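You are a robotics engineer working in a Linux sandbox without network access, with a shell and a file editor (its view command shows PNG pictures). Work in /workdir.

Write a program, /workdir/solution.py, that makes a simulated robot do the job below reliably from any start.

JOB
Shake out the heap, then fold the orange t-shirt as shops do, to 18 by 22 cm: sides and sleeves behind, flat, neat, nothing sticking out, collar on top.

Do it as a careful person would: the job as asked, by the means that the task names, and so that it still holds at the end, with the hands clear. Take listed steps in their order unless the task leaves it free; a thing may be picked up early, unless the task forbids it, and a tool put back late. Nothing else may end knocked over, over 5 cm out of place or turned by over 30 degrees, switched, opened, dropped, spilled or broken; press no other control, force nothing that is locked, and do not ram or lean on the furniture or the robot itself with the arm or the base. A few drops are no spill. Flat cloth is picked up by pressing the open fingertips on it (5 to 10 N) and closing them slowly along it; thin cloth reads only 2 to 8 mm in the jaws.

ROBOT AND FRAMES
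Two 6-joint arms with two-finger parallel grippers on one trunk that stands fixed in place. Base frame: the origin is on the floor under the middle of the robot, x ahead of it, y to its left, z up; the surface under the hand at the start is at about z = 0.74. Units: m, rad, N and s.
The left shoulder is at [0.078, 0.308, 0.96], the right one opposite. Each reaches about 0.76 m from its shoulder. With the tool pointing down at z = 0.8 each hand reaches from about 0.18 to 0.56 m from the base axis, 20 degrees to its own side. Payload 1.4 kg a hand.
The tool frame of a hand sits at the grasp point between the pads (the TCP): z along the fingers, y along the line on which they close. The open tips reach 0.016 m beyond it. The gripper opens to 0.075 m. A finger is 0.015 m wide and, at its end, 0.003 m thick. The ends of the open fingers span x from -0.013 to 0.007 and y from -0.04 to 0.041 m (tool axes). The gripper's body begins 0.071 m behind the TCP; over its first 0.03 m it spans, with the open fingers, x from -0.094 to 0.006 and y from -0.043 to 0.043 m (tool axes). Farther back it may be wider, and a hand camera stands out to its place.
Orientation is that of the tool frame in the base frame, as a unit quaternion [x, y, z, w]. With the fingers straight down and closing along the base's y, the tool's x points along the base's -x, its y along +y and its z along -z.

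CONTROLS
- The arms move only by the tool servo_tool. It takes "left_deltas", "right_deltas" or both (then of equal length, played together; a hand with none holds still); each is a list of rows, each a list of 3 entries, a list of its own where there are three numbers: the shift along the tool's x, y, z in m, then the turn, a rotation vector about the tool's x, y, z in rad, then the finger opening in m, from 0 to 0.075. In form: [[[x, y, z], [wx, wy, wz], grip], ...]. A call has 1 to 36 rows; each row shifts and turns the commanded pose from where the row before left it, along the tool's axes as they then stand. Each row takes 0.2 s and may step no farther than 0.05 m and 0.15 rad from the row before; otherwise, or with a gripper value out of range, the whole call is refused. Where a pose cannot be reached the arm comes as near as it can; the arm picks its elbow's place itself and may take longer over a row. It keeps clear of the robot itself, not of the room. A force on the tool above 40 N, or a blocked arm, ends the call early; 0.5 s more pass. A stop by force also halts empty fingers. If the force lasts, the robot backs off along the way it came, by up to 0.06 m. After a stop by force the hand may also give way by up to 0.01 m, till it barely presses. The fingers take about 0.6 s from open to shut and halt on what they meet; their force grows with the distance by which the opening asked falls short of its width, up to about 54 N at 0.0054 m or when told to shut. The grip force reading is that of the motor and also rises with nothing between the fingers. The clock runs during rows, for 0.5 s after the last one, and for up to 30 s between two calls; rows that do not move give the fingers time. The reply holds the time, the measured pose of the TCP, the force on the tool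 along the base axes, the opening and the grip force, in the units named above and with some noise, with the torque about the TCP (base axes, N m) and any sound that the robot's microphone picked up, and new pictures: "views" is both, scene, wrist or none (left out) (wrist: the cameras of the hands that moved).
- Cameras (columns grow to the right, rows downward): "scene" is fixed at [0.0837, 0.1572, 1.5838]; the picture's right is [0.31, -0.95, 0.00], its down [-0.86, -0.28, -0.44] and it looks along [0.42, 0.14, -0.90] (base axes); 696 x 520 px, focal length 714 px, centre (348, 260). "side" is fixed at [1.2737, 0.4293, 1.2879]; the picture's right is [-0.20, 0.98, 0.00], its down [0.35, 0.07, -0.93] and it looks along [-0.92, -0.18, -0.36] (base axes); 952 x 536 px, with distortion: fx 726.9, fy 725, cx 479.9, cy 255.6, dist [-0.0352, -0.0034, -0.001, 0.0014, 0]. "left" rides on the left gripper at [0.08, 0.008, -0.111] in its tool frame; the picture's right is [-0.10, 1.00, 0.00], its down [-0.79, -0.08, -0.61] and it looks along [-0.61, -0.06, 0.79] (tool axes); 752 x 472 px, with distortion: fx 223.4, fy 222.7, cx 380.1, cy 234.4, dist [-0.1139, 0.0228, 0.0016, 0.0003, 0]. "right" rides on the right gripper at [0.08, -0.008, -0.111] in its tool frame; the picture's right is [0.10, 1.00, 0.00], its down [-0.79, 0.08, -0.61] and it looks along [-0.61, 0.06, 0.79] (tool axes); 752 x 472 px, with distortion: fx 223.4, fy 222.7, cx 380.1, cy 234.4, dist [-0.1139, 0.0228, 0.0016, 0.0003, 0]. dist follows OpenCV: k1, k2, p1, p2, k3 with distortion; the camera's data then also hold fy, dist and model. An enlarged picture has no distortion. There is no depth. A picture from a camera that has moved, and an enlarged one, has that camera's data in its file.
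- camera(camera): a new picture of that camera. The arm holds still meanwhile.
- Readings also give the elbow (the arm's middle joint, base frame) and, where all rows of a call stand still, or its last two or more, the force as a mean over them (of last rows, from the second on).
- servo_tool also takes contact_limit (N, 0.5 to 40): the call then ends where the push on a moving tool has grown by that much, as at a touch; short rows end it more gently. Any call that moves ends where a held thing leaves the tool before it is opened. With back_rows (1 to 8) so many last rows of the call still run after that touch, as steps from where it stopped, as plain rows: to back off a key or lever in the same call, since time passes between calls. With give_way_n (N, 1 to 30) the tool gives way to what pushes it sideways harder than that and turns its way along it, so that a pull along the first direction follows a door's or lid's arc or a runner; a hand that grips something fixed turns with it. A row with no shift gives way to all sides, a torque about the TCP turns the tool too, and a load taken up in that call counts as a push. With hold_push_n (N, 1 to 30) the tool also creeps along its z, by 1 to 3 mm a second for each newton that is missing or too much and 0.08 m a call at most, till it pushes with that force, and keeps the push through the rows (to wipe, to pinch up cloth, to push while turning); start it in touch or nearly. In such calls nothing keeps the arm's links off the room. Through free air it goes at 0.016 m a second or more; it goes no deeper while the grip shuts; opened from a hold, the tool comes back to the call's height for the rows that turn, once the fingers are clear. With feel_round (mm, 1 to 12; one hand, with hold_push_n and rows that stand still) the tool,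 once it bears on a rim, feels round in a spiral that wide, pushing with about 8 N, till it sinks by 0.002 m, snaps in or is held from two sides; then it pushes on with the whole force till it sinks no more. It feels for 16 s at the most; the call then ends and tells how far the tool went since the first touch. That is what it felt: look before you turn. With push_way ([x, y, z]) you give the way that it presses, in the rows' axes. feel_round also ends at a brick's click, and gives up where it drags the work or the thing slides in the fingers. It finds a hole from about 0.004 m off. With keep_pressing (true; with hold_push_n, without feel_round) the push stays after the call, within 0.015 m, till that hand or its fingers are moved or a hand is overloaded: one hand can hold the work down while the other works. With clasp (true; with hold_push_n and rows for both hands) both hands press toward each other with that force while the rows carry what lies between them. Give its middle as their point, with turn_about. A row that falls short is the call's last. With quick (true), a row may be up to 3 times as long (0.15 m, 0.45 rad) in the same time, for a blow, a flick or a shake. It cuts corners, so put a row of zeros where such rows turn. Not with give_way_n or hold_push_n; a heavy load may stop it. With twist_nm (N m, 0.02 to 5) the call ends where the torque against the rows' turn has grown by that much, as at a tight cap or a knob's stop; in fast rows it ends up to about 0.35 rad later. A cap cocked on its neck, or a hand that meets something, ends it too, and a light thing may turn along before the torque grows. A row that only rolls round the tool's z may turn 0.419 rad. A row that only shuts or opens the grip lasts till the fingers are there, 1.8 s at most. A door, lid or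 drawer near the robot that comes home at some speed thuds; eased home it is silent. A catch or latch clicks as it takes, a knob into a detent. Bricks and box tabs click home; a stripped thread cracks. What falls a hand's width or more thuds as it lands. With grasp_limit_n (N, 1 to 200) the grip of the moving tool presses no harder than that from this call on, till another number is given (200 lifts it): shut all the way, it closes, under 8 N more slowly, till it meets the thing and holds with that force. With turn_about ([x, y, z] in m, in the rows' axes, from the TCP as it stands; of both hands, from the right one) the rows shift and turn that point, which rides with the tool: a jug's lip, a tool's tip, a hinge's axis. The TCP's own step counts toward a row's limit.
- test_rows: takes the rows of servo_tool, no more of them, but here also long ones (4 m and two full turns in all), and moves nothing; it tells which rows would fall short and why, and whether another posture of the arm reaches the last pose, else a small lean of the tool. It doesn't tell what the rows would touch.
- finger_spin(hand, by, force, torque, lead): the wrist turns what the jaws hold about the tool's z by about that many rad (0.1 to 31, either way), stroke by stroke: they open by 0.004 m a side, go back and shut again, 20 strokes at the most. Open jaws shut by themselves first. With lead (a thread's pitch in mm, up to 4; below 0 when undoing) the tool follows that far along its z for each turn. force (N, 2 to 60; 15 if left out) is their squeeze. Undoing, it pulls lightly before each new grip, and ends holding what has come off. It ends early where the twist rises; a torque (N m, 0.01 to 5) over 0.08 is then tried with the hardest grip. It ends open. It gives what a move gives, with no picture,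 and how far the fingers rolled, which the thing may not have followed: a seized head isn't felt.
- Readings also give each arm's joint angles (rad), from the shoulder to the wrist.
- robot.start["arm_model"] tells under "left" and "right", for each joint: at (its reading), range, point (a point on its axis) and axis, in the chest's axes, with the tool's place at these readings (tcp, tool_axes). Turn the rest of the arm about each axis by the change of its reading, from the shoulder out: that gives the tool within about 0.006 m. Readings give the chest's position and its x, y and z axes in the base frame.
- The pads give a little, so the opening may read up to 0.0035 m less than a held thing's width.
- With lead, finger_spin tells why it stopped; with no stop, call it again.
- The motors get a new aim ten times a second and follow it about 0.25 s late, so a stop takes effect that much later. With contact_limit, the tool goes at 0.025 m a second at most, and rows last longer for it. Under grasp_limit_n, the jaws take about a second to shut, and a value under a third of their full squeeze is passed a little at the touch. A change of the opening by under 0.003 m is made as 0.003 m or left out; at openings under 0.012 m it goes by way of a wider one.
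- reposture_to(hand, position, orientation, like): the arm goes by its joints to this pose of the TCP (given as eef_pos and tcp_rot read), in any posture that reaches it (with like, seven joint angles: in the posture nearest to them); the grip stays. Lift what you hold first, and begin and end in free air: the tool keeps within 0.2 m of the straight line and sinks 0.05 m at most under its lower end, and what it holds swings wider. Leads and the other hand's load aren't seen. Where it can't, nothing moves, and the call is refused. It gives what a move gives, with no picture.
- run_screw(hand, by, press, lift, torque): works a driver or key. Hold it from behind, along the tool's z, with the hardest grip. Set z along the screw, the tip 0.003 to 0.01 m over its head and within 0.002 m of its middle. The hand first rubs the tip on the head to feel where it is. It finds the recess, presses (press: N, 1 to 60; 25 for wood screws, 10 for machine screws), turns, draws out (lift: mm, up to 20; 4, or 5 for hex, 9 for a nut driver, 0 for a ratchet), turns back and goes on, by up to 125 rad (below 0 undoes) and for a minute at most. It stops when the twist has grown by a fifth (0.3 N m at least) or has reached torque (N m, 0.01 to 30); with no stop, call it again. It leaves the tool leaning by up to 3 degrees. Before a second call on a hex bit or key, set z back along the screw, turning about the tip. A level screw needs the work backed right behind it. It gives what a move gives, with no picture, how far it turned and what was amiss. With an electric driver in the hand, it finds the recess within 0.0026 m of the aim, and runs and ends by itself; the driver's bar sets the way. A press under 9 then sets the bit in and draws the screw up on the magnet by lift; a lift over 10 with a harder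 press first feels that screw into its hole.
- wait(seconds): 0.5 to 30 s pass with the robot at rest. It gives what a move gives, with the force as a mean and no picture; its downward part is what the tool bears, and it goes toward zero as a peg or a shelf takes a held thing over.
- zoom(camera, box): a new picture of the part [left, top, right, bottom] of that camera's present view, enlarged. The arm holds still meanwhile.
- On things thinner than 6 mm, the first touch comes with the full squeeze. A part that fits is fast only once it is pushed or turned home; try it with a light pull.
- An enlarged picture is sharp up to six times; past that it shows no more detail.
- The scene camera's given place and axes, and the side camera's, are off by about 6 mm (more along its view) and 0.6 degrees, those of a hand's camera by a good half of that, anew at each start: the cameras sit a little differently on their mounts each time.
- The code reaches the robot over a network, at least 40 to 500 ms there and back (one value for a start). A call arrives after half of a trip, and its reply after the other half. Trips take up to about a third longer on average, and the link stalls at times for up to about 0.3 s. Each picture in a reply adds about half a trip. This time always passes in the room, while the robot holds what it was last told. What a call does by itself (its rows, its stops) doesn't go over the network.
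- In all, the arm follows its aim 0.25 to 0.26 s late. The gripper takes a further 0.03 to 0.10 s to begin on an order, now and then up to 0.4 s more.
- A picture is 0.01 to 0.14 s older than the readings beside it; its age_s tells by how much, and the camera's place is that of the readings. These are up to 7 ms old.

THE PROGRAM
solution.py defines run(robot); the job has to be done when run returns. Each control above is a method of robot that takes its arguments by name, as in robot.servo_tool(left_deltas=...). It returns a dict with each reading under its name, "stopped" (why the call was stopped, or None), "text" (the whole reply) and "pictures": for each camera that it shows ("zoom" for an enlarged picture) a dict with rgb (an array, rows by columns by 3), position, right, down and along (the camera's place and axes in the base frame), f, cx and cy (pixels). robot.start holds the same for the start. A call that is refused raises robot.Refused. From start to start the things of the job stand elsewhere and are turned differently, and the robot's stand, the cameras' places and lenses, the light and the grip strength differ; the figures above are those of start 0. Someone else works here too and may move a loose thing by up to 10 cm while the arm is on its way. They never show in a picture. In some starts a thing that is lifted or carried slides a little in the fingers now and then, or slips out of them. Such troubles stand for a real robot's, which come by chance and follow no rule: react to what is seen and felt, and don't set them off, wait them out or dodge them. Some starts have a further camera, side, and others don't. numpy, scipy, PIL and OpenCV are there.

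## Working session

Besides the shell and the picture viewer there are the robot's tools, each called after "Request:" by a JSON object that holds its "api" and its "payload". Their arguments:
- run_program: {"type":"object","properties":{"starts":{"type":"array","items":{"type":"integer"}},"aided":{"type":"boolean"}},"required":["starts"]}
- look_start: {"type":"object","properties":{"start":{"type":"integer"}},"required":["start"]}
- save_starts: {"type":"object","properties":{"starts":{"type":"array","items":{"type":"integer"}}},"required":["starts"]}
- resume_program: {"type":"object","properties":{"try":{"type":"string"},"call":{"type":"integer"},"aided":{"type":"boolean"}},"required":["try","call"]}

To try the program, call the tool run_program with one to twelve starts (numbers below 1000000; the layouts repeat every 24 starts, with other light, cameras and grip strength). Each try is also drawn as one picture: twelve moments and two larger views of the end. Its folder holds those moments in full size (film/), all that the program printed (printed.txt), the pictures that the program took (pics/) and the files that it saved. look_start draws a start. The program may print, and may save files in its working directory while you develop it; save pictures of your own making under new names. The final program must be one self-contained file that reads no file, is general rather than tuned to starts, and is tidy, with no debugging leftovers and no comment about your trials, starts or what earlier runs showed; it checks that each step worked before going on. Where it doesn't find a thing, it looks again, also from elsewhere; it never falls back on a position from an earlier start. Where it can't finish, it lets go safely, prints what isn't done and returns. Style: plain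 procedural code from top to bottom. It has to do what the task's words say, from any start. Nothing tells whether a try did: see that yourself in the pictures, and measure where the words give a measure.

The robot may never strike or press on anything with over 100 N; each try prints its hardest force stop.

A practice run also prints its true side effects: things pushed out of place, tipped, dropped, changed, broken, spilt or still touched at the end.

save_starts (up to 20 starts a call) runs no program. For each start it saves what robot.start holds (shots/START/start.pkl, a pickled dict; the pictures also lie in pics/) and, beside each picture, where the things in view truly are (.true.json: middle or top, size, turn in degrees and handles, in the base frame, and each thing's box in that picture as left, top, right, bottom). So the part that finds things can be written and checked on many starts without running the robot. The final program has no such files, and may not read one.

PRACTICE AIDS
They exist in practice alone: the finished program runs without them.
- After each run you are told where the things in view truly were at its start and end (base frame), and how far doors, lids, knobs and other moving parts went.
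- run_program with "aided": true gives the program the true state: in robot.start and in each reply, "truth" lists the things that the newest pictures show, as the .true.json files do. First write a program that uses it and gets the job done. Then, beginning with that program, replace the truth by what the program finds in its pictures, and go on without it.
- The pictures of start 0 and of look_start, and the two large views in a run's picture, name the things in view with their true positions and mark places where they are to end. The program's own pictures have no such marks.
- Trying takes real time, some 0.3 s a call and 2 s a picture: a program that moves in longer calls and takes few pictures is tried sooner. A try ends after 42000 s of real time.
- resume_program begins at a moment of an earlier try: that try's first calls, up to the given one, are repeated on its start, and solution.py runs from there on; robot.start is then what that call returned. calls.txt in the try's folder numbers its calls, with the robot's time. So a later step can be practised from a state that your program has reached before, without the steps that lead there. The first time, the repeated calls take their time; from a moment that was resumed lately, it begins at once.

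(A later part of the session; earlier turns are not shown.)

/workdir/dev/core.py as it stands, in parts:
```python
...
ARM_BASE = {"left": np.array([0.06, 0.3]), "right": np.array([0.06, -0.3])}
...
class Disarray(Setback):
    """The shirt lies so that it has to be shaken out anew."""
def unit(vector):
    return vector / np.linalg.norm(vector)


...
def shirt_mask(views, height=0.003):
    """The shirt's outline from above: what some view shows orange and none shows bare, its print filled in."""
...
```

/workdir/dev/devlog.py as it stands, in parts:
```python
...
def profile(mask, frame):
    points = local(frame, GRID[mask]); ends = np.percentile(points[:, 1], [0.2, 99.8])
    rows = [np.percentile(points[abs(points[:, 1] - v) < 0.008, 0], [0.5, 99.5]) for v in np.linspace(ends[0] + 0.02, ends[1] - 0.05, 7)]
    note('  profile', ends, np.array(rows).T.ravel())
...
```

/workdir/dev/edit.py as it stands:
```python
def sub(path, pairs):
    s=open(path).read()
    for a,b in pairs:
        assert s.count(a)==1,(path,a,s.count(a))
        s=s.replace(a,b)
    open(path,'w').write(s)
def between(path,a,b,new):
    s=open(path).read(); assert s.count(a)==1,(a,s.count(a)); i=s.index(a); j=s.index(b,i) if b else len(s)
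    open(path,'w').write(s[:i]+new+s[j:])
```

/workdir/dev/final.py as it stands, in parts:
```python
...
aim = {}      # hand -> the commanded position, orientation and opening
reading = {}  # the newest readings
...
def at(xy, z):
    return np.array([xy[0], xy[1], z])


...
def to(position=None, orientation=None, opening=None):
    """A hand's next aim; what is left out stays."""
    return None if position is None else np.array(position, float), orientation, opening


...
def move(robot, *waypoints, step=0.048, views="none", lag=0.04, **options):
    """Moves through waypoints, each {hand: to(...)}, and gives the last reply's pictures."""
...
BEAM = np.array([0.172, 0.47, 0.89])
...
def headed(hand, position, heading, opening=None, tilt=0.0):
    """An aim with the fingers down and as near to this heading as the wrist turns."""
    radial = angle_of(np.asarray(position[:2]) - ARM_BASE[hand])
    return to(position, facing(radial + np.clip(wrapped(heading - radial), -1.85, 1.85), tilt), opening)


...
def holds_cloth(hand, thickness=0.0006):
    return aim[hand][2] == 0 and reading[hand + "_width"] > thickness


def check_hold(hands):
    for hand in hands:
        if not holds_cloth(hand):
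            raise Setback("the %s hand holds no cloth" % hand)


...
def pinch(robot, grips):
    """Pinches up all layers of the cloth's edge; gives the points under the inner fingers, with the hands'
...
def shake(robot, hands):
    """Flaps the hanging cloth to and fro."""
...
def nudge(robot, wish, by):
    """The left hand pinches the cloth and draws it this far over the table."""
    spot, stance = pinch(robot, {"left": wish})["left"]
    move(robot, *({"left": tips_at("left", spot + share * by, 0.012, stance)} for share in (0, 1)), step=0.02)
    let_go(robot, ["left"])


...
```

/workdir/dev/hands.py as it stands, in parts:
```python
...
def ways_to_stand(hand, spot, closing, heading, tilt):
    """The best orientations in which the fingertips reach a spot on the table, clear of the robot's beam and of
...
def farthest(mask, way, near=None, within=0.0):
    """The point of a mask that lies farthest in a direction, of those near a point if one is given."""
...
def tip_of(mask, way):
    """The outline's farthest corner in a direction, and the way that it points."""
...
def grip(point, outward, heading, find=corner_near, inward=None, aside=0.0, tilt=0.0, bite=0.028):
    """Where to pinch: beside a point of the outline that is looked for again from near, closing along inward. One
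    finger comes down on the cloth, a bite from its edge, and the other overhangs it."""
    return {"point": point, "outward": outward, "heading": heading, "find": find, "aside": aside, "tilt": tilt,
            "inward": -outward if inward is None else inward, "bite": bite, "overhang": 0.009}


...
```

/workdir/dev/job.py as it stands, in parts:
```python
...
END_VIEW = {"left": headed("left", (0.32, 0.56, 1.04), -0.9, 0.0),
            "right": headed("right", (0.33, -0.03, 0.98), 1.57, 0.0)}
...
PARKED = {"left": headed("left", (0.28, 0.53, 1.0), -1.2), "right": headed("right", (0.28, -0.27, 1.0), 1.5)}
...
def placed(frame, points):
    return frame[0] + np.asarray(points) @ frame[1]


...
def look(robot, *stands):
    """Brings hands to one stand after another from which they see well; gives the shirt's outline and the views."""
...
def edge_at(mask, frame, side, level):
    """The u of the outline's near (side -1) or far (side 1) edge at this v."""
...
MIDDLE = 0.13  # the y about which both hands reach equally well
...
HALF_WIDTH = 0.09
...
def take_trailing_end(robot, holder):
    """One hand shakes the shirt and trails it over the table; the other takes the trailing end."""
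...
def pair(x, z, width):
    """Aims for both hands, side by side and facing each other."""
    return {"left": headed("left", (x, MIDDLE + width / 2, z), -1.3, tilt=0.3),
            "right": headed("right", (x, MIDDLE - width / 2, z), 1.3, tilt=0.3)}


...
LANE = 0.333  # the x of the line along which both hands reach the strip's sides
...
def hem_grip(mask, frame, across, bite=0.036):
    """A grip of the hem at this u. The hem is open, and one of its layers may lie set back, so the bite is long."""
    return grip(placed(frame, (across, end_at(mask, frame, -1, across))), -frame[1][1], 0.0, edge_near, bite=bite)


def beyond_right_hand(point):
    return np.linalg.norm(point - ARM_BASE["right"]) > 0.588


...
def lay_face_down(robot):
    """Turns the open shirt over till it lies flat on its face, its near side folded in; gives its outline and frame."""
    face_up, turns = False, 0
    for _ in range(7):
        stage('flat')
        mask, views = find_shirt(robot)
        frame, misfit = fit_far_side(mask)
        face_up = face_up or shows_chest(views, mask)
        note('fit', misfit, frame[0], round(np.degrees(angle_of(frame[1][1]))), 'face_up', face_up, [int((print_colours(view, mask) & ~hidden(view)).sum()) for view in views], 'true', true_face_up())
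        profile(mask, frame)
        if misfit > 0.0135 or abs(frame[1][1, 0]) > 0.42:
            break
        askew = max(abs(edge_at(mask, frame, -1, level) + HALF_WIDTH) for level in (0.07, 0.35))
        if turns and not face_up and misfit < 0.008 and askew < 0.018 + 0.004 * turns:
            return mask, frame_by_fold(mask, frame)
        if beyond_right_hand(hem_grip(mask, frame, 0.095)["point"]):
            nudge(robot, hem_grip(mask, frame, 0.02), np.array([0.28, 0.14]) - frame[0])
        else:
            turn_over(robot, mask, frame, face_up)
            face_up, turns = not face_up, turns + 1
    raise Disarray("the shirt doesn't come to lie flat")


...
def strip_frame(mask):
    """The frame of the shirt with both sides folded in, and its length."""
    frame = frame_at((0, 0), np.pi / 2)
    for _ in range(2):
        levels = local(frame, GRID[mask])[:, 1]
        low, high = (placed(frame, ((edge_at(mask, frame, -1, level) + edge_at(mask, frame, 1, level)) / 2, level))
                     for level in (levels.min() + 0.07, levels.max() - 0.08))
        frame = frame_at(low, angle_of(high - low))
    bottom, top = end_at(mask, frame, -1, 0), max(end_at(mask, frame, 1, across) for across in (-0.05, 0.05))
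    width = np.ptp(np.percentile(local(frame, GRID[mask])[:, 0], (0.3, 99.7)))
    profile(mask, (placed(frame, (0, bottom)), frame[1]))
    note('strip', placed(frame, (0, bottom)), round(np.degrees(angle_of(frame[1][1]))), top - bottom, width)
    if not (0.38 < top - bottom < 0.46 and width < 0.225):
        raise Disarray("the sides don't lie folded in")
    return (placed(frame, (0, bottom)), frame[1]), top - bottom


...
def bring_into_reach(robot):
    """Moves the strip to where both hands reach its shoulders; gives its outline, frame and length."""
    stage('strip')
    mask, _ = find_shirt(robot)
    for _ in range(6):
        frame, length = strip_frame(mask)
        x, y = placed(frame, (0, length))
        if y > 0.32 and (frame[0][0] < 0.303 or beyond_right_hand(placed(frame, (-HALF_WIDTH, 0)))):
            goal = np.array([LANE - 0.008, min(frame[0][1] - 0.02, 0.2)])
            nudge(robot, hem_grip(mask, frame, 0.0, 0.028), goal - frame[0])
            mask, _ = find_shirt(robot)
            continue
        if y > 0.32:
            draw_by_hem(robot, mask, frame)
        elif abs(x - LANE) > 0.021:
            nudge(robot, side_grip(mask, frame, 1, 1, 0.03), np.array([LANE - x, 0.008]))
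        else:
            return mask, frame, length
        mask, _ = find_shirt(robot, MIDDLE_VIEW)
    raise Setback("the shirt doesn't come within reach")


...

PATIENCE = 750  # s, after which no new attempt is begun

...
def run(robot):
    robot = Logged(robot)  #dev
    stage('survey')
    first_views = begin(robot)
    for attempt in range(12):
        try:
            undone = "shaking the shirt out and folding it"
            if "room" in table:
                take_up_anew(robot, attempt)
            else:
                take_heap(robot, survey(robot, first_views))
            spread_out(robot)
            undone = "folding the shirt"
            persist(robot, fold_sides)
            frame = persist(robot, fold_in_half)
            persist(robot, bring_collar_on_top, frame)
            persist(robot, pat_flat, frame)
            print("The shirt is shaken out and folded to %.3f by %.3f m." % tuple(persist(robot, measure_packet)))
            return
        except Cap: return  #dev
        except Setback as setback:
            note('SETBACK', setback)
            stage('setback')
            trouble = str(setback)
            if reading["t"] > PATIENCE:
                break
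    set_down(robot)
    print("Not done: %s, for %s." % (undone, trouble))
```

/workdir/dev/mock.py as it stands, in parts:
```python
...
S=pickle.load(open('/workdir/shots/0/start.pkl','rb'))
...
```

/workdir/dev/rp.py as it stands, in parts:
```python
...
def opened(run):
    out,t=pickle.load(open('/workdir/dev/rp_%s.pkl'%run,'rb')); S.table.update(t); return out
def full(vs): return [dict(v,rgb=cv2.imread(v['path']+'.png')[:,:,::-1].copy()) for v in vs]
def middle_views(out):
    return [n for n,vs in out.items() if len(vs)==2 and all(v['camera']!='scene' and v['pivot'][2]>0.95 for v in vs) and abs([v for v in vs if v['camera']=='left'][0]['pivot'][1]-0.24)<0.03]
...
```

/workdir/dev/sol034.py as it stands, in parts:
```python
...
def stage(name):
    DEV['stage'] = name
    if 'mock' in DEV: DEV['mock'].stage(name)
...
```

View /workdir/view/a.png

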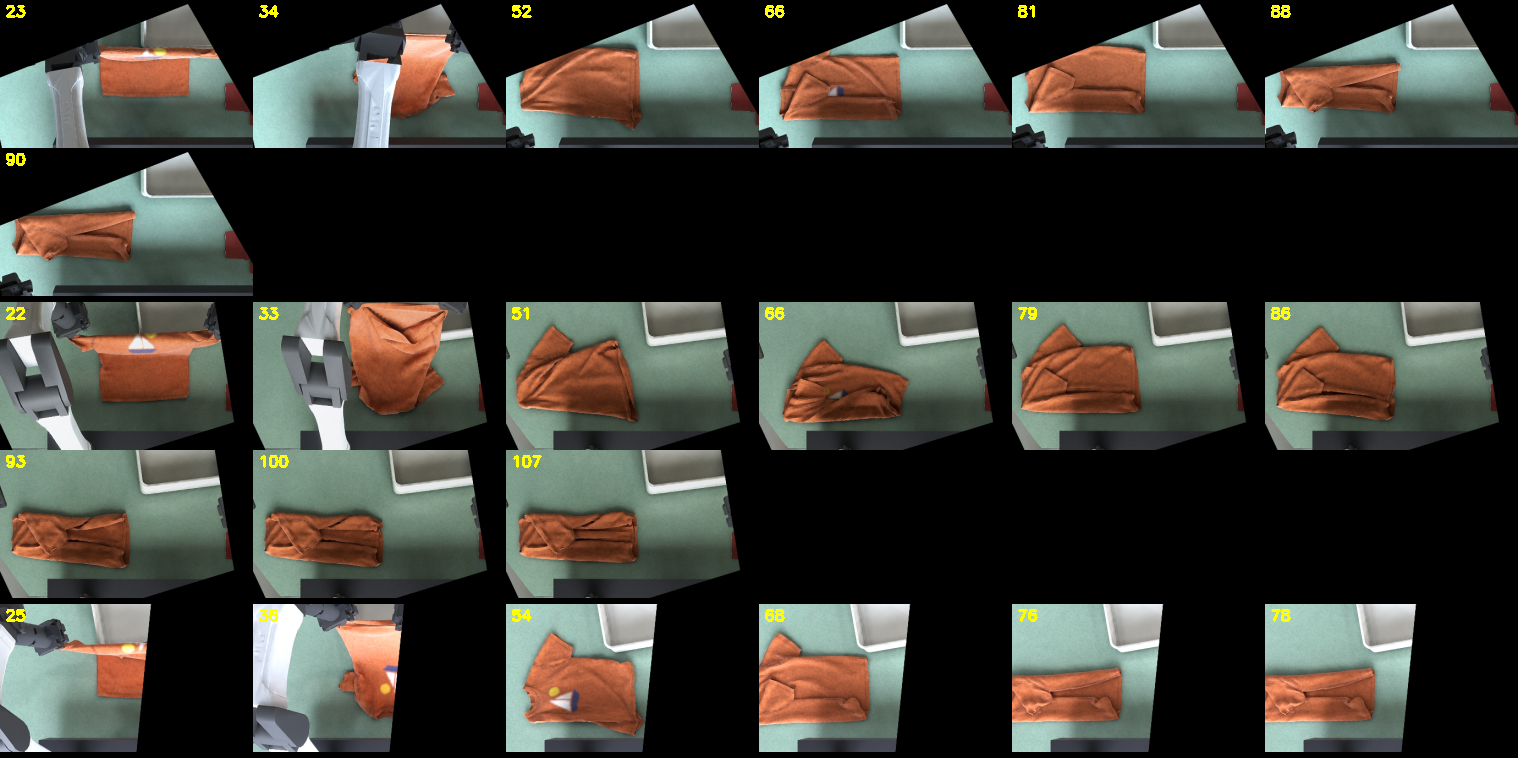

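```bash
cd /workdir/dev; grep -n -B3 -A6 "stage('tuck')" job34.py; grep -n -A4 "def fold_over" job34.py; grep -n "FAR_CREASE" job34.py; grep -n -A16 "^def take_trailing_end" job.py; grep -n -A3 "^def holds_cloth" hands.py; cat > t24.py <<'EOF'
from rp import *
out=opened('038_start176')
for n in (123,131,139,148,291,301):
    vs=full(out[n]); m=S.shirt_mask(vs)
    end=S.farthest(m,np.array([0,-1])); g=S.grip(*S.tip_of(m,S.unit(end-np.array([0.33,0.48]))),1)
    spot=g['point']+g['inward']*0.0095
    w=S.ways_to_stand('right',spot,g['inward'],1,0)
    print(n,end.round(3),g['point'].round(3),np.linalg.norm(spot-S.ARM_BASE['right']).round(3),len(w),w[0][0] if w else '', [k for k in out if n<k<n+8])
for s,n in ((172,94),(182,118)):
    out=opened('038_start%d'%s); vs=full(out[n]); m=S.shirt_mask(vs); print(s,S.farthest(m,np.array([0,-1])))
EOF
python t24.py; sed -n 80,140p mock.py; cat mockr.py
```

```text
383-    fold_over(robot, frame, grip(tip, unit(across + 0.15 * along), 1.0, inward=-across, aside=-0.004 * along), -0.005)
384-    mask, _ = find_shirt(robot)
385-    profile(mask, frame)
386:    stage('tuck')
387-    edge = edge_at(mask, frame, 1, 0.03)
388-    if edge > HALF_WIDTH + 0.013:
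389-        corner = placed(frame, (edge, end_at(mask, frame, -1, edge - 0.025) + 0.025))
390-        fold_over(robot, frame, grip(corner, across, -1.57, edge_near, tilt=0.25), 0.0)
391-
392-
369:def fold_over(robot, frame, wish, along):
370-    """The left hand takes a point of the far side over its crease, and this much along it."""
371-    start, orientation = pinch(robot, {"left": wish})["left"]
372-    u, v = local(frame, start)
373-    carry_over(robot, start, orientation, placed(frame, (min(2 * FAR_CREASE - u, u - 0.022), v + along)))
314:FAR_CREASE = 0.072  # the far side is folded over the near one, and bulges out more
373:    carry_over(robot, start, orientation, placed(frame, (min(2 * FAR_CREASE - u, u - 0.022), v + along)))
164:def take_trailing_end(robot, holder):
165-    """One hand shakes the shirt and trails it over the table; the other takes the trailing end."""
166-    stage('tail1')
167-    side, other = (1, "right") if holder == "left" else (-1, "left")
168-    move(robot, {holder: to(at(aim[holder][0], max(aim[holder][0][2], 0.92))), other: PARKED[other]},
169-         {holder: headed(holder, (0.33, MIDDLE, 1.34), -side)})
170-    shake(robot, [holder])
171-    stage('tail2')
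172-    move(robot, {holder: to((0.33, MIDDLE - 0.08 * side, 1.29))},
173-         {holder: headed(holder, (0.33, MIDDLE + 0.35 * side, 0.86), -side)})
174-    check_hold([holder])
175-    mask, _ = look(robot, {other: END_VIEW[other]})
176-    end = farthest(mask, np.array([0, -side]))
177-    pinch(robot, {other: grip(*tip_of(mask, unit(end - aim[holder][0][:2])), side)})
178-
179-
180-def pair(x, z, width):
147:def holds_cloth(hand, thickness=0.0006):
148-    return aim[hand][2] == 0 and reading[hand + "_width"] > thickness
149-
150-
123 [0.379 0.272] [0.408 0.278] 0.678 0  []
131 [0.394 0.26 ] [0.414 0.264] 0.669 0  []
139 [0.374 0.234] [0.376 0.234] 0.629 3 3.630323151756621 [140]
148 [0.37  0.231] [0.374 0.231] 0.625 5 2.9432254236139728 [149]
291 [0.368 0.204] [0.388 0.205] 0.608 13 0.844773270972397 [292]
301 [0.38  0.182] [0.384 0.182] 0.588 28 0.899605693132383 [302]
172 [0.3588 0.042 ]
182 [0.318  0.1316]
        s.poses.append((s.name,{h:list(p) for h,p in s.pose.items()}))
        s.t+=0.2*len(rows)+0.7
        if os.environ.get('SLIP','').startswith(s.name+':') and quick and len(rows)>6 and s.pose['left'][0][2]>1 and not hasattr(s,'slipped'): s.slipped=s.empty=os.environ['SLIP'].split(':')[1]
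        if getattr(s,'empty',None) and s.pose[s.empty][2]>0: s.empty=None
        return s.reply({'none':[],'wrist':hands,'both':hands+['scene'],'scene':['scene']}[views])
    def test_rows(s,**kw): return {'text':'every row is in reach'}
    def zoom(s,camera,box): return {'pictures':{'zoom':s.pic('scene')}}
    def camera(s,camera): return {'pictures':{camera:s.pic(camera)}}
    def wait(s,seconds): s.t+=seconds; return s.reply([])
if __name__=='__main__':
  for n in sys.argv[1:]:
    d=f'/tmp/000_start{n}'; shutil.rmtree(d,ignore_errors=True); os.makedirs(d); os.chdir(d)
    G={}; exec(compile(open('/workdir/solution.py').read(),'/workdir/solution.py','exec'),G); m=Mock(G); G['DEV']['mock']=m; G['run'](m); print(n,'time',m.t); os.system('grep SETBACK log.txt')
    pickle.dump(m.poses,open('poses.pkl','wb'))
"""dry run of a resume experiment: mockr.py start call [tryno]"""
import sys,os,shutil,pickle,numpy as np
from mock import *
from cl import load
n,call=sys.argv[1],int(sys.argv[2]); tr=sys.argv[3] if len(sys.argv)>3 else '000'
src=sys.argv[4] if len(sys.argv)>4 else '017'
d=f'/tmp/{tr}_start{n}'; shutil.rmtree(d,ignore_errors=True); os.makedirs(d); os.chdir(d)
G={}; exec(compile(open('/workdir/solution.py').read(),'/workdir/solution.py','exec'),G); m=Mock(G)
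rec=[r for r in load(f'/workdir/runs/{src}_start{n}/views.pkl') if r['n']==call][-1]
for h in m.pose: m.pose[h]=list(rec['aim'][h])
mask=np.unpackbits(rec['mask'])[:400*660].reshape(400,660)
c=max(cv2.findContours(mask,cv2.RETR_EXTERNAL,cv2.CHAIN_APPROX_SIMPLE)[0],key=len)[:,0]
m.show(G['GRID'][c[:,1],c[:,0]]); m.name='half'
m.start=m.reply([]); m.start['truth']=[rec['truth']]
old=G['resume']
def res(*a):
    out=old(*a); G['cast'].clear(); G['table'].pop('scene_error')
    for h in G['droop']: G['droop'][h]=np.zeros(3)
    return out
G['resume']=res
G['run'](m); print('time',m.t); os.system('cut -c1-150 log.txt')
```

```bash
cd /workdir/dev; for f in core hands job; do cp $f.py ${f}38.py; done; cp final.py final038.py; cat > e39.py <<'EOF'
from edit import *
sub('hands.py',[('''def holds_cloth(hand, thickness=0.0006):
    return aim[hand][2] == 0 and reading[hand + "_width"] > thickness
''','''def holds_cloth(hand, thickness=0.0006):
    """Empty fingers may rest a little apart too, but then they don't squeeze."""
    return aim[hand][2] == 0 and reading[hand + "_width"] > thickness and reading[hand + "_finger_force"] > 10
''')])
between('job.py','def take_trailing_end','def pair(','''def take_trailing_end(robot, holder):
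    """One hand shakes the shirt and trails it over the table, less far if it hangs short; the other takes the
    trailing end."""
    side, other = (1, "right") if holder == "left" else (-1, "left")
    travel = 0.35
    for _ in range(2):
        stage('tail1')
        move(robot, {holder: to(at(aim[holder][0], max(aim[holder][0][2], 0.92))), other: PARKED[other]},
             {holder: headed(holder, (0.33, MIDDLE, 1.34), -side)})
        shake(robot, [holder])
        stage('tail2')
        move(robot, {holder: to((0.33, MIDDLE - 0.08 * side, 1.29))},
             {holder: headed(holder, (0.33, MIDDLE + travel * side, 0.86), -side)})
        check_hold([holder])
        mask, _ = look(robot, {other: END_VIEW[other]})
        end = farthest(mask, np.array([0, -side]))
        reach = np.linalg.norm(end - ARM_BASE[other])
        if reach < 0.585:
            break
        travel -= min(reach - 0.51, 0.18)
    pinch(robot, {other: grip(*tip_of(mask, unit(end - aim[holder][0][:2])), side)})


''')
sub('job.py',[
('''    face_up, turns = False, 0
    for _ in range(7):
''','''    face_up, turns, nudges = False, 0, 0
    while turns + nudges < 7 and nudges <= turns + 2:
'''),
('''            nudge(robot, hem_grip(mask, frame, 0.02), np.array([0.28, 0.14]) - frame[0])
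''','''            nudge(robot, hem_grip(mask, frame, 0.02), np.array([0.28, 0.14]) - frame[0])
            nudges += 1
'''),
('''    if edge > HALF_WIDTH + 0.013:
''','''    if edge > HALF_WIDTH + 0.013 or edge - edge_at(mask, frame, -1, 0.03) > 2 * HALF_WIDTH:
'''),
('''        if y > 0.32 and (frame[0][0] < 0.303 or beyond_right_hand(placed(frame, (-HALF_WIDTH, 0)))):
            goal = np.array([LANE - 0.008, min(frame[0][1] - 0.02, 0.2)])
''','''        corner = placed(frame, (edge_at(mask, frame, -1, 0.04), 0))
        if y > 0.32 and (corner[0] < BEAM[0] + 0.052 or beyond_right_hand(corner)):
            goal = np.array([LANE - 0.003, min(frame[0][1] - 0.02, 0.2)])
'''),
('PATIENCE = 750','PATIENCE = 900'),
('for attempt in range(12):','for attempt in range(16):'),
])
EOF
python e39.py; cat > t25.py <<'EOF'
from rp import *
for s in range(172,184):
    out=opened('038_start%d'%s); N=middle_views(out)
    for n,vs in out.items():
        V=None
        if len(vs)==3 and n-1 in out and abs([v for v in vs if v['camera']=='left'][0]['pivot'][2]-1.15)<0.03: V=full(out[n-1]+vs)
        elif n in N: V=full(vs)
        if V is None: continue
        m=S.shirt_mask(V)
        try: f,L=S.strip_frame(m)
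        except S.Setback: continue
        print(s,n,f[0].round(3),S.placed(f,(S.edge_at(m,f,-1,0.04),0)).round(3),np.round([S.edge_at(m,f,1,v)-S.edge_at(m,f,-1,v) for v in (0.03,0.1,0.2,L-0.15,L-0.1,L-0.07,L-0.05)],3))
EOF
python t25.py; grep -h -A0 "profile" ../runs/034_start*/log.txt | wc -l
```

```text
172 153 [0.336 0.238] [0.241 0.24 ] [0.19  0.182 0.164 0.162 0.156 0.154 0.152]
172 159 [0.326 0.238] [0.246 0.242] [0.15  0.165 0.165 0.161 0.158 0.154 0.152]
172 165 [ 0.332 -0.13 ] [ 0.243 -0.133] [0.178 0.179 0.169 0.162 0.159 0.156 0.154]
173 85 [0.334 0.232] [0.239 0.234] [0.194 0.184 0.17  0.168 0.164 0.162 0.16 ]
173 92 [0.327 0.231] [0.248 0.234] [0.162 0.169 0.17  0.166 0.162 0.16  0.16 ]
173 99 [ 0.329 -0.132] [ 0.245 -0.133] [0.164 0.174 0.17  0.164 0.16  0.16  0.16 ]
174 93 [0.304 0.175] [0.206 0.182] [0.198 0.186 0.167 0.167 0.166 0.164 0.164]
174 100 [0.301 0.173] [0.21 0.18] [0.175 0.183 0.17  0.168 0.166 0.164 0.163]
174 114 [ 0.323 -0.14 ] [ 0.23  -0.144] [0.183 0.185 0.173 0.169 0.166 0.162 0.16 ]
174 119 [ 0.319 -0.138] [ 0.226 -0.139] [0.186 0.186 0.173 0.17  0.166 0.16  0.156]
175 78 [0.318 0.236] [0.227 0.233] [0.182 0.18  0.172 0.164 0.166 0.165 0.166]
175 85 [ 0.316 -0.139] [ 0.225 -0.13 ] [0.184 0.181 0.173 0.168 0.167 0.168 0.168]
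175 91 [ 0.321 -0.136] [ 0.228 -0.133] [0.185 0.182 0.174 0.169 0.166 0.163 0.16 ]
176 76 [0.317 0.132] [0.226 0.132] [0.18  0.176 0.166 0.161 0.158 0.156 0.152]
176 83 [ 0.332 -0.134] [ 0.24  -0.135] [0.182 0.184 0.172 0.164 0.154 0.152 0.15 ]
176 392 [0.324 0.13 ] [0.226 0.13 ] [0.2   0.186 0.17  0.162 0.16  0.156 0.156]
176 398 [0.313 0.128] [0.231 0.13 ] [0.153 0.17  0.17  0.163 0.158 0.156 0.155]
176 404 [ 0.334 -0.138] [ 0.251 -0.14 ] [0.166 0.176 0.17  0.162 0.158 0.154 0.154]
177 56 [0.315 0.202] [0.213 0.216] [0.214 0.207 0.208 0.179 0.194 0.206 0.216]
177 63 [0.31  0.172] [0.206 0.189] [0.212 0.201 0.202 0.186 0.196 0.207 0.216]
177 91 [0.305 0.132] [0.225 0.14 ] [0.153 0.168 0.173 0.173 0.171 0.169 0.17 ]
177 98 [ 0.331 -0.144] [ 0.248 -0.144] [0.166 0.176 0.176 0.172 0.174 0.172 0.172]
178 84 [0.343 0.166] [0.247 0.163] [0.196 0.183 0.165 0.156 0.152 0.15  0.15 ]
178 91 [0.337 0.164] [0.254 0.164] [0.158 0.17  0.164 0.158 0.152 0.15  0.15 ]
178 98 [ 0.33  -0.134] [ 0.245 -0.136] [0.166 0.175 0.17  0.158 0.154 0.15  0.149]
179 85 [0.353 0.199] [0.255 0.195] [0.201 0.189 0.17  0.163 0.161 0.159 0.159]
179 92 [0.337 0.198] [0.262 0.198] [0.144 0.166 0.17  0.165 0.162 0.162 0.158]
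179 99 [ 0.334 -0.136] [ 0.251 -0.139] [0.162 0.175 0.172 0.168 0.164 0.163 0.161]
180 83 [0.35  0.158] [0.253 0.155] [0.196 0.184 0.176 0.17  0.17  0.17  0.168]
180 90 [0.339 0.158] [0.262 0.158] [0.142 0.162 0.176 0.172 0.17  0.17  0.17 ]
180 97 [ 0.321 -0.14 ] [ 0.237 -0.138] [0.168 0.174 0.174 0.168 0.167 0.167 0.166]
181 85 [0.336 0.134] [0.247 0.132] [0.182 0.172 0.162 0.159 0.16  0.158 0.156]
181 87 [0.336 0.134] [0.247 0.132] [0.182 0.172 0.162 0.159 0.16  0.158 0.156]
181 94 [ 0.318 -0.133] [ 0.233 -0.128] [0.169 0.173 0.164 0.158 0.156 0.154 0.151]
182 81 [0.304 0.184] [0.21  0.187] [0.191 0.181 0.165 0.162 0.16  0.159 0.158]
182 83 [0.304 0.184] [0.21  0.187] [0.193 0.182 0.165 0.162 0.161 0.16  0.158]
182 92 [0.304 0.184] [0.21  0.187] [0.191 0.18  0.165 0.162 0.161 0.16  0.158]
182 101 [0.304 0.184] [0.21  0.187] [0.192 0.18  0.165 0.162 0.161 0.16  0.158]
182 110 [0.304 0.184] [0.21  0.187] [0.192 0.18  0.165 0.162 0.161 0.16  0.158]
182 203 [0.314 0.12 ] [0.222 0.121] [0.186 0.178 0.17  0.163 0.162 0.16  0.158]
182 205 [0.314 0.12 ] [0.222 0.121] [0.187 0.178 0.168 0.162 0.162 0.16  0.16 ]
182 211 [ 0.324 -0.131] [ 0.234 -0.124] [0.18  0.178 0.172 0.166 0.164 0.162 0.16 ]
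182 217 [ 0.331 -0.126] [ 0.24  -0.127] [0.182 0.18  0.174 0.168 0.163 0.16  0.156]
183 88 [0.323 0.17 ] [0.234 0.17 ] [0.174 0.164 0.152 0.152 0.151 0.144 0.142]
183 90 [0.323 0.17 ] [0.234 0.171] [0.174 0.164 0.153 0.152 0.151 0.142 0.142]
183 97 [ 0.313 -0.132] [ 0.229 -0.12 ] [0.17  0.167 0.158 0.157 0.149 0.145 0.143]
183 103 [ 0.324 -0.13 ] [ 0.235 -0.128] [0.174 0.168 0.158 0.152 0.146 0.14  0.134]
163
```

```bash
cd /workdir/dev; python - <<'EOF'
import glob,re,numpy as np
for run in sorted(glob.glob('/workdir/runs/03[234]_start*')):
    L=open(run+'/log.txt').read().split('\n'); o=[]
    for a,b in zip(L,L[1:]):
        if 'profile' in a and '] strip [' in b:
            v=np.array(re.findall(r'-?\d+\.\d*',a.split('profile')[1]),float)[2:].reshape(2,7)
            o.append(np.round((v[1]-v[0])[[0,-2,-1]]*1000).astype(int).tolist())
    e=[l.split('END')[1][:22] for l in L if 'END' in l]
    print(run[-12:],o,e)
EOF
```

```text
032_start124 [[200, 156, 150], [200, 156, 150], [200, 156, 150], [188, 158, 150]] [' [0.194 0.22 ] 0.9664 ']
032_start125 [[147, 166, 164], [160, 164, 159]] [' [0.186 0.224] 0.9635 ']
032_start126 [[200, 170, 168], [182, 171, 169], [187, 166, 152]] [' [0.192 0.225] 0.9412 ']
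032_start127 [[164, 169, 164], [163, 168, 164], [163, 169, 164]] []
032_start128 [[166, 168, 162], [166, 167, 161]] [' [0.188 0.216] 0.9465 ']
032_start129 [[183, 160, 161], [158, 162, 160]] [' [0.184 0.225] 0.9415 ']
032_start130 [[174, 172, 178], [180, 170, 175], [176, 170, 158]] [' [0.189 0.224] 0.9512 ']
032_start131 [[158, 174, 175], [159, 175, 174]] [' [0.186 0.218] 0.9645 ']
032_start132 [[192, 164, 162], [182, 164, 162]] [' [0.19  0.232] 0.9515 ']
032_start133 [[158, 166, 162], [171, 168, 161]] [' [0.195 0.219] 0.9324 ']
032_start134 [] []
032_start135 [[172, 154, 156], [168, 158, 154], [171, 152, 146]] [' [0.174 0.228] 0.9185 ']
033_start136 [[152, 162, 157], [160, 168, 165]] []
033_start137 [[174, 156, 151], [169, 160, 153]] [' [0.177 0.216] 0.9661 ']
033_start138 [] []
033_start139 [[182, 158, 151], [178, 158, 148]] [' [0.186 0.224] 0.9212 ']
033_start140 [[197, 170, 164], [184, 171, 166], [165, 167, 150]] [' [0.186 0.23 ] 0.9453 ']
033_start141 [[200, 172, 165], [190, 174, 166], [192, 172, 154]] [' [0.196 0.219] 0.9634 ']
033_start142 [[183, 160, 160], [179, 160, 156]] [' [0.184 0.23 ] 0.9336 ']
033_start143 [[194, 164, 160], [195, 165, 159]] []
033_start148 [[152, 174, 168], [170, 172, 167]] [' [0.194 0.224] 0.9531 ']
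033_start149 [[158, 160, 160], [170, 164, 157], [178, 162, 150]] [' [0.19  0.226] 0.938 T']
033_start151 [[194, 164, 160], [185, 170, 166]] [' [0.2   0.224] 0.9449 ']
033_start158 [[168, 152, 150], [162, 150, 148]] [' [0.178 0.226] 0.9272 ']
034_start160 [[164, 166, 166], [167, 164, 164]] [' [0.181 0.22 ] 0.9485 ']
034_start161 [[192, 164, 166], [178, 165, 164]] [' [0.19  0.224] 0.9501 ']
034_start162 [[154, 162, 156], [164, 158, 154]] [' [0.176 0.216] 0.9701 ']
034_start163 [[155, 171, 169], [166, 164, 166]] [' [0.186 0.218] 0.9693 ']
034_start164 [[175, 160, 157], [176, 160, 156]] [' [0.19  0.219] 0.9387 ']
034_start165 [[158, 176, 172], [160, 174, 168]] [' [0.18  0.227] 0.9374 ']
034_start166 [[186, 156, 154], [181, 155, 154]] [' [0.18  0.223] 0.9348 ']
034_start167 [[152, 179, 176], [164, 180, 177]] [' [0.182 0.227] 0.9247 ']
034_start168 [[189, 174, 172], [182, 173, 170], [180, 172, 164]] [' [0.19  0.218] 0.9735 ']
034_start169 [[164, 160, 152], [174, 160, 152]] [' [0.193 0.221] 0.9403 ']
034_start170 [[159, 158, 157], [178, 158, 152]] [' [0.19  0.224] 0.9583 ']
034_start171 [[160, 170, 168], [166, 173, 172]] [' [0.183 0.218] 0.9566 ']
```

```bash
cd /workdir/dev; cat > e40.py <<'EOF'
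from edit import *
sub('job.py',[
('''    profile(mask, (placed(frame, (0, bottom)), frame[1]))
''','''    shoulders = edge_at(mask, frame, 1, top - 0.07) - edge_at(mask, frame, -1, top - 0.07)
    profile(mask, (placed(frame, (0, bottom)), frame[1]))
'''),
('''    if not (0.38 < top - bottom < 0.46 and width < 0.225):
        raise Disarray("the sides don't lie folded in")
''','''    if not (0.38 < top - bottom < 0.46 and width < 0.225 and shoulders > 0.144):
        raise Disarray("the sides don't lie folded in evenly")
''')])
EOF
python e40.py; cat core.py hands.py job.py devlog.py > ../solution.py; python mock.py 0; SLIP=pair:right python mock.py 0; SLIP=turn:left python mock.py 0; FAR=1 python mock.py 0; python build.py final.py; cp final.py ../solution.py; diff final038.py final.py; python -m pyflakes final.py 2>&1 | head; awk 'length>120' final.py
```

```text
The shirt is shaken out and folded to 0.172 by 0.212 m.
0 time 201.7
[16 t32.8] SETBACK the right hand holds no cloth
The shirt is shaken out and folded to 0.172 by 0.212 m.
0 time 230.90000000000006
[45 t89.3] SETBACK the left hand holds no cloth
The shirt is shaken out and folded to 0.172 by 0.212 m.
0 time 286.2
The shirt is shaken out and folded to 0.172 by 0.212 m.
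0 time 213.3
577c577,578
<     return aim[hand][2] == 0 and reading[hand + "_width"] > thickness
---
>     """Empty fingers may rest a little apart too, but then they don't squeeze."""
>     return aim[hand][2] == 0 and reading[hand + "_width"] > thickness and reading[hand + "_finger_force"] > 10
839c840,841
<     """One hand shakes the shirt and trails it over the table; the other takes the trailing end."""
---
>     """One hand shakes the shirt and trails it over the table, less far if it hangs short; the other takes the
>     trailing end."""
841,848c843,856
<     move(robot, {holder: to(at(aim[holder][0], max(aim[holder][0][2], 0.92))), other: PARKED[other]},
<          {holder: headed(holder, (0.33, MIDDLE, 1.34), -side)})
<     shake(robot, [holder])
<     move(robot, {holder: to((0.33, MIDDLE - 0.08 * side, 1.29))},
<          {holder: headed(holder, (0.33, MIDDLE + 0.35 * side, 0.86), -side)})
<     check_hold([holder])
<     mask, _ = look(robot, {other: END_VIEW[other]})
<     end = farthest(mask, np.array([0, -side]))
---
>     travel = 0.35
>     for _ in range(2):
>         move(robot, {holder: to(at(aim[holder][0], max(aim[holder][0][2], 0.92))), other: PARKED[other]},
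>              {holder: headed(holder, (0.33, MIDDLE, 1.34), -side)})
>         shake(robot, [holder])
>         move(robot, {holder: to((0.33, MIDDLE - 0.08 * side, 1.29))},
>              {holder: headed(holder, (0.33, MIDDLE + travel * side, 0.86), -side)})
>         check_hold([holder])
>         mask, _ = look(robot, {other: END_VIEW[other]})
>         end = farthest(mask, np.array([0, -side]))
>         reach = np.linalg.norm(end - ARM_BASE[other])
>         if reach < 0.585:
>             break
>         travel -= min(reach - 0.51, 0.18)
1010,1011c1018,1019
<     face_up, turns = False, 0
<     for _ in range(7):
---
>     face_up, turns, nudges = False, 0, 0
>     while turns + nudges < 7 and nudges <= turns + 2:
1021a1030
>             nudges += 1
1044c1053
<     if edge > HALF_WIDTH + 0.013:
---
>     if edge > HALF_WIDTH + 0.013 or edge - edge_at(mask, frame, -1, 0.03) > 2 * HALF_WIDTH:
1059,1060c1068,1070
<     if not (0.38 < top - bottom < 0.46 and width < 0.225):
<         raise Disarray("the sides don't lie folded in")
---
>     shoulders = edge_at(mask, frame, 1, top - 0.07) - edge_at(mask, frame, -1, top - 0.07)
>     if not (0.38 < top - bottom < 0.46 and width < 0.225 and shoulders > 0.144):
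>         raise Disarray("the sides don't lie folded in evenly")
1099,1100c1109,1111
<         if y > 0.32 and (frame[0][0] < 0.303 or beyond_right_hand(placed(frame, (-HALF_WIDTH, 0)))):
<             goal = np.array([LANE - 0.008, min(frame[0][1] - 0.02, 0.2)])
---
>         corner = placed(frame, (edge_at(mask, frame, -1, 0.04), 0))
>         if y > 0.32 and (corner[0] < BEAM[0] + 0.052 or beyond_right_hand(corner)):
>             goal = np.array([LANE - 0.003, min(frame[0][1] - 0.02, 0.2)])
1204c1215
< PATIENCE = 750  # s, after which no new attempt is begun
---
> PATIENCE = 900  # s, after which no new attempt is begun
1258c1269
<     for attempt in range(12):
---
>     for attempt in range(16):
python3.13: No module named pyflakes
```

```bash
cd /workdir; cmp solution.py dev/final.py && python -c "import ast;ast.parse(open('solution.py').read())" && grep -c -E "note\(|stage\(|snap\(|truth|pickle|open\(" solution.py
```

```text
0
```

Request:
{"api": "run_program", "payload": {"starts": [184,185,186,187,188,189,190,191,192,193,194,195]}}

```text
start 184: the program ran to its end; ended at 259 s after 93 calls; force stops 0; side effects: none; picture: runs/039_start184/film.png
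truly, at the start (base frame, m): orange t-shirt middle [0.473, 0.269, 0.772], its own corners (two of the hem, then the upper outer ends) [[0.394, 0.265, 0.741], [0.466, 0.273, 0.741], [0.522, 0.171, 0.741], [0.418, 0.346, 0.741]], the middle of its top edge [0.557, 0.247, 0.745], 21% lying open; red mailer left inner wall middle [0.39, -0.258, 0.741], turned to 0.0 degrees (shut 90.0, open 0.0); red mailer left wall top middle [0.39, -0.293, 0.741], turned to 0.0 degrees (shut 90.0, open 0.0); red mailer left front ear middle [0.305, -0.341, 0.741], turned to -0.0 degrees (shut 90.0, open 0.0); red mailer left outer wall middle [0.39, -0.329, 0.741], turned to -0.0 degrees (shut 90.0, open 0.0)
truly, at the end (base frame, m): orange t-shirt middle [0.322, -0.026, 0.753], its own corners (two of the hem, then the upper outer ends) [[0.372, -0.136, 0.748], [0.295, -0.078, 0.745], [0.38, -0.07, 0.759], [0.265, -0.026, 0.751]], the middle of its top edge [0.324, -0.12, 0.76], 25% lying open; red mailer left inner wall middle [0.39, -0.258, 0.741], turned to 0.0 degrees (shut 90.0, open 0.0); red mailer left wall top middle [0.39, -0.293, 0.741], turned to 0.0 degrees (shut 90.0, open 0.0); red mailer left outer wall middle [0.39, -0.329, 0.741], turned to -0.0 degrees (shut 90.0, open 0.0); red mailer left front ear middle [0.305, -0.341, 0.741], turned to -0.0 degrees (shut 90.0, open 0.0); red mailer left back ear middle [0.475, -0.341, 0.741], turned to 0.0 degrees (shut 90.0, open 0.0)
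truly, parts that move: red mailer left inner wall turns from 90 (shut) to 0 (open) degrees: 0 at the start, 0 to 0 on the way, 0 at the end; red mailer left wall top turns from 90 (shut) to 0 (open) degrees: 0 at the start, 0 to 0 on the way, 0 at the end; red mailer left front ear turns from 90 (shut) to 0 (open) degrees: -0 at the start, -0 to -0 on the way, -0 at the end; red mailer left outer wall turns from 90 (shut) to 0 (open) degrees: -0 at the start, -0 to -0 on the way, -0 at the end; red mailer left back ear turns from 90 (shut) to 0 (open) degrees: 0 at the start, 0 to 0 on the way, 0 at the end; red mailer front wall turns from 90 (shut) to 0 (open) degrees: 0 at the start, 0 to 0 on the way, 0 at the end; red mailer left lid wing turns from 90 (shut) to 0 (open) degrees: 0 at the start, 0 to 0 on the way, 0 at the end; red mailer back wall turns from 90 (shut) to 0 (open) degrees: -0 at the start, -0 to -0 on the way, -0 at the end
The shirt is shaken out and folded to 0.176 by 0.222 m.

start 185: the program ran to its end; ended at 241 s after 93 calls; force stops 0; side effects: none; picture: runs/039_start185/film.png
truly, at the start (base frame, m): orange t-shirt middle [0.373, 0.319, 0.772], its own corners (two of the hem, then the upper outer ends) [[0.294, 0.315, 0.741], [0.366, 0.324, 0.741], [0.422, 0.221, 0.741], [0.318, 0.396, 0.741]], the middle of its top edge [0.457, 0.297, 0.745], 21% lying open; red mailer left back ear middle [0.375, -0.291, 0.741], turned to 0.0 degrees (shut 90.0, open 0.0); red mailer left lid wing middle [0.461, -0.299, 0.741], turned to 0.0 degrees (shut 90.0, open 0.0); red mailer back wall middle [0.377, -0.4, 0.741], turned to -0.0 degrees (shut 90.0, open 0.0); red mailer left outer wall middle [0.29, -0.279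, 0.741], turned to -0.0 degrees (shut 90.0, open 0.0); red mailer lid middle [0.461, -0.4, 0.741], turned to -0.0 degrees (shut 90.0, open 0.0); red mailer left wall top middle [0.29, -0.243, 0.741], turned to 0.0 degrees (shut 90.0, open 0.0); red mailer left inner wall middle [0.29, -0.208, 0.741], turned to 0.0 degrees (shut 90.0, open 0.0); red mailer middle [0.29, -0.4, 0.741], turned -90.0 degrees; red mailer tuck flap middle [0.543, -0.4, 0.741], turned to -0.0 degrees (shut 90.0, open 0.0); red mailer left front ear middle [0.205, -0.291, 0.741], turned to -0.0 degrees (shut 90.0, open 0.0); red mailer right back ear middle [0.375, -0.509, 0.741], turned to 0.0 degrees (shut 90.0, open 0.0); red mailer right lid wing middle [0.461, -0.501, 0.741], turned to 0.0 degrees (shut 90.0, open 0.0); red mailer front wall middle [0.204, -0.4, 0.741], turned to 0.0 degrees (shut 90.0, open 0.0); red mailer right outer wall middle [0.29, -0.521, 0.741], turned to -0.0 degrees (shut 90.0, open 0.0); leaflet middle [0.679, -0.43, 0.873], turned -90.0 degrees
truly, at the end (base frame, m): orange t-shirt middle [0.329, -0.026, 0.752], its own corners (two of the hem, then the upper outer ends) [[0.352, -0.124, 0.751], [0.295, -0.116, 0.746], [0.397, -0.044, 0.764], [0.309, -0.049, 0.748]], the middle of its top edge [0.304, -0.136, 0.742], 26% lying open; red mailer left inner wall middle [0.29, -0.208, 0.741], turned to 0.0 degrees (shut 90.0, open 0.0); red mailer left wall top middle [0.29, -0.243, 0.741], turned to 0.0 degrees (shut 90.0, open 0.0); red mailer left outer wall middle [0.29, -0.279, 0.741], turned to -0.0 degrees (shut 90.0, open 0.0); red mailer left back ear middle [0.375, -0.291, 0.741], turned to 0.0 degrees (shut 90.0, open 0.0); enamel basin middle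 [0.618, -0.012, 0.78], turned -84.0 degrees; red mailer left front ear middle [0.205, -0.291, 0.741], turned to -0.0 degrees (shut 90.0, open 0.0); red mailer left lid wing middle [0.461, -0.299, 0.741], turned to 0.0 degrees (shut 90.0, open 0.0)
truly, parts that move: red mailer left back ear turns from 90 (shut) to 0 (open) degrees: 0 at the start, 0 to 0 on the way, 0 at the end; red mailer left lid wing turns from 90 (shut) to 0 (open) degrees: 0 at the start, 0 to 0 on the way, 0 at the end; red mailer back wall turns from 90 (shut) to 0 (open) degrees: -0 at the start, -0 to -0 on the way, -0 at the end; red mailer left outer wall turns from 90 (shut) to 0 (open) degrees: -0 at the start, -0 to -0 on the way, -0 at the end; red mailer lid turns from 90 (shut) to 0 (open) degrees: -0 at the start, -0 to -0 on the way, -0 at the end; red mailer left wall top turns from 90 (shut) to 0 (open) degrees: 0 at the start, 0 to 0 on the way, 0 at the end; red mailer left inner wall turns from 90 (shut) to 0 (open) degrees: 0 at the start, 0 to 0 on the way, 0 at the end; red mailer tuck flap turns from 90 (shut) to 0 (open) degrees: -0 at the start, -0 to -0 on the way, -0 at the end
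The shirt is shaken out and folded to 0.182 by 0.222 m.

start 186: the program ran to its end; ended at 238 s after 93 calls; force stops 0; side effects: none; picture: runs/039_start186/film.png
truly, at the start (base frame, m): orange t-shirt middle [0.373, 0.319, 0.772], its own corners (two of the hem, then the upper outer ends) [[0.294, 0.315, 0.741], [0.366, 0.324, 0.741], [0.422, 0.221, 0.741], [0.318, 0.396, 0.741]], the middle of its top edge [0.457, 0.297, 0.745], 21% lying open; red mailer left back ear middle [0.375, -0.291, 0.741], turned to 0.0 degrees (shut 90.0, open 0.0); red mailer left lid wing middle [0.461, -0.299, 0.741], turned to 0.0 degrees (shut 90.0, open 0.0); red mailer back wall middle [0.377, -0.4, 0.741], turned to -0.0 degrees (shut 90.0, open 0.0); red mailer left outer wall middle [0.29, -0.279, 0.741], turned to -0.0 degrees (shut 90.0, open 0.0); red mailer lid middle [0.461, -0.4, 0.741], turned to -0.0 degrees (shut 90.0, open 0.0); red mailer left wall top middle [0.29, -0.243, 0.741], turned to 0.0 degrees (shut 90.0, open 0.0); red mailer left inner wall middle [0.29, -0.208, 0.741], turned to 0.0 degrees (shut 90.0, open 0.0); red mailer middle [0.29, -0.4, 0.741], turned -90.0 degrees; red mailer tuck flap middle [0.543, -0.4, 0.741], turned to -0.0 degrees (shut 90.0, open 0.0); red mailer left front ear middle [0.205, -0.291, 0.741], turned to -0.0 degrees (shut 90.0, open 0.0); red mailer right back ear middle [0.375, -0.509, 0.741], turned to 0.0 degrees (shut 90.0, open 0.0); red mailer right lid wing middle [0.461, -0.501, 0.741], turned to 0.0 degrees (shut 90.0, open 0.0); red mailer front wall middle [0.204, -0.4, 0.741], turned to 0.0 degrees (shut 90.0, open 0.0); red mailer right outer wall middle [0.29, -0.521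, 0.741], turned to -0.0 degrees (shut 90.0, open 0.0); leaflet middle [0.679, -0.43, 0.873], turned -90.0 degrees
truly, at the end (base frame, m): orange t-shirt middle [0.319, -0.029, 0.752], its own corners (two of the hem, then the upper outer ends) [[0.367, -0.14, 0.754], [0.269, -0.114, 0.746], [0.364, -0.064, 0.754], [0.279, -0.033, 0.748]], the middle of its top edge [0.333, -0.133, 0.747], 27% lying open; red mailer left inner wall middle [0.29, -0.208, 0.741], turned to 0.0 degrees (shut 90.0, open 0.0); red mailer left wall top middle [0.29, -0.243, 0.741], turned to 0.0 degrees (shut 90.0, open 0.0); red mailer left outer wall middle [0.29, -0.279, 0.741], turned to -0.0 degrees (shut 90.0, open 0.0); red mailer left back ear middle [0.375, -0.291, 0.741], turned to 0.0 degrees (shut 90.0, open 0.0); enamel basin middle [0.631, 0.022, 0.78], turned -88.0 degrees; red mailer left front ear middle [0.205, -0.291, 0.741], turned to -0.0 degrees (shut 90.0, open 0.0); red mailer left lid wing middle [0.461, -0.299, 0.741], turned to 0.0 degrees (shut 90.0, open 0.0)
truly, parts that move: red mailer left back ear turns from 90 (shut) to 0 (open) degrees: 0 at the start, 0 to 0 on the way, 0 at the end; red mailer left lid wing turns from 90 (shut) to 0 (open) degrees: 0 at the start, 0 to 0 on the way, 0 at the end; red mailer back wall turns from 90 (shut) to 0 (open) degrees: -0 at the start, -0 to -0 on the way, -0 at the end; red mailer left outer wall turns from 90 (shut) to 0 (open) degrees: -0 at the start, -0 to -0 on the way, -0 at the end; red mailer lid turns from 90 (shut) to 0 (open) degrees: -0 at the start, -0 to -0 on the way, -0 at the end; red mailer left wall top turns from 90 (shut) to 0 (open) degrees: 0 at the start, 0 to 0 on the way, 0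 at the end; red mailer left inner wall turns from 90 (shut) to 0 (open) degrees: 0 at the start, 0 to 0 on the way, 0 at the end; red mailer tuck flap turns from 90 (shut) to 0 (open) degrees: -0 at the start, -0 to -0 on the way, -0 at the end
The shirt is shaken out and folded to 0.188 by 0.216 m.

start 187: the program ran to its end; ended at 265 s after 100 calls; force stops 0; side effects: none; picture: runs/039_start187/film.png
truly, at the start (base frame, m): orange t-shirt middle [0.373, 0.319, 0.772], its own corners (two of the hem, then the upper outer ends) [[0.294, 0.315, 0.741], [0.366, 0.324, 0.741], [0.422, 0.221, 0.741], [0.318, 0.396, 0.741]], the middle of its top edge [0.457, 0.297, 0.745], 21% lying open; red mailer left inner wall middle [0.29, -0.208, 0.741], turned to 0.0 degrees (shut 90.0, open 0.0); red mailer left wall top middle [0.29, -0.243, 0.741], turned to 0.0 degrees (shut 90.0, open 0.0); red mailer left outer wall middle [0.29, -0.279, 0.741], turned to -0.0 degrees (shut 90.0, open 0.0); enamel basin middle [0.594, -0.006, 0.78], turned -78.0 degrees; red mailer left front ear middle [0.205, -0.291, 0.741], turned to -0.0 degrees (shut 90.0, open 0.0); red mailer left back ear middle [0.375, -0.291, 0.741], turned to 0.0 degrees (shut 90.0, open 0.0); red mailer left lid wing middle [0.461, -0.299, 0.741], turned to 0.0 degrees (shut 90.0, open 0.0)
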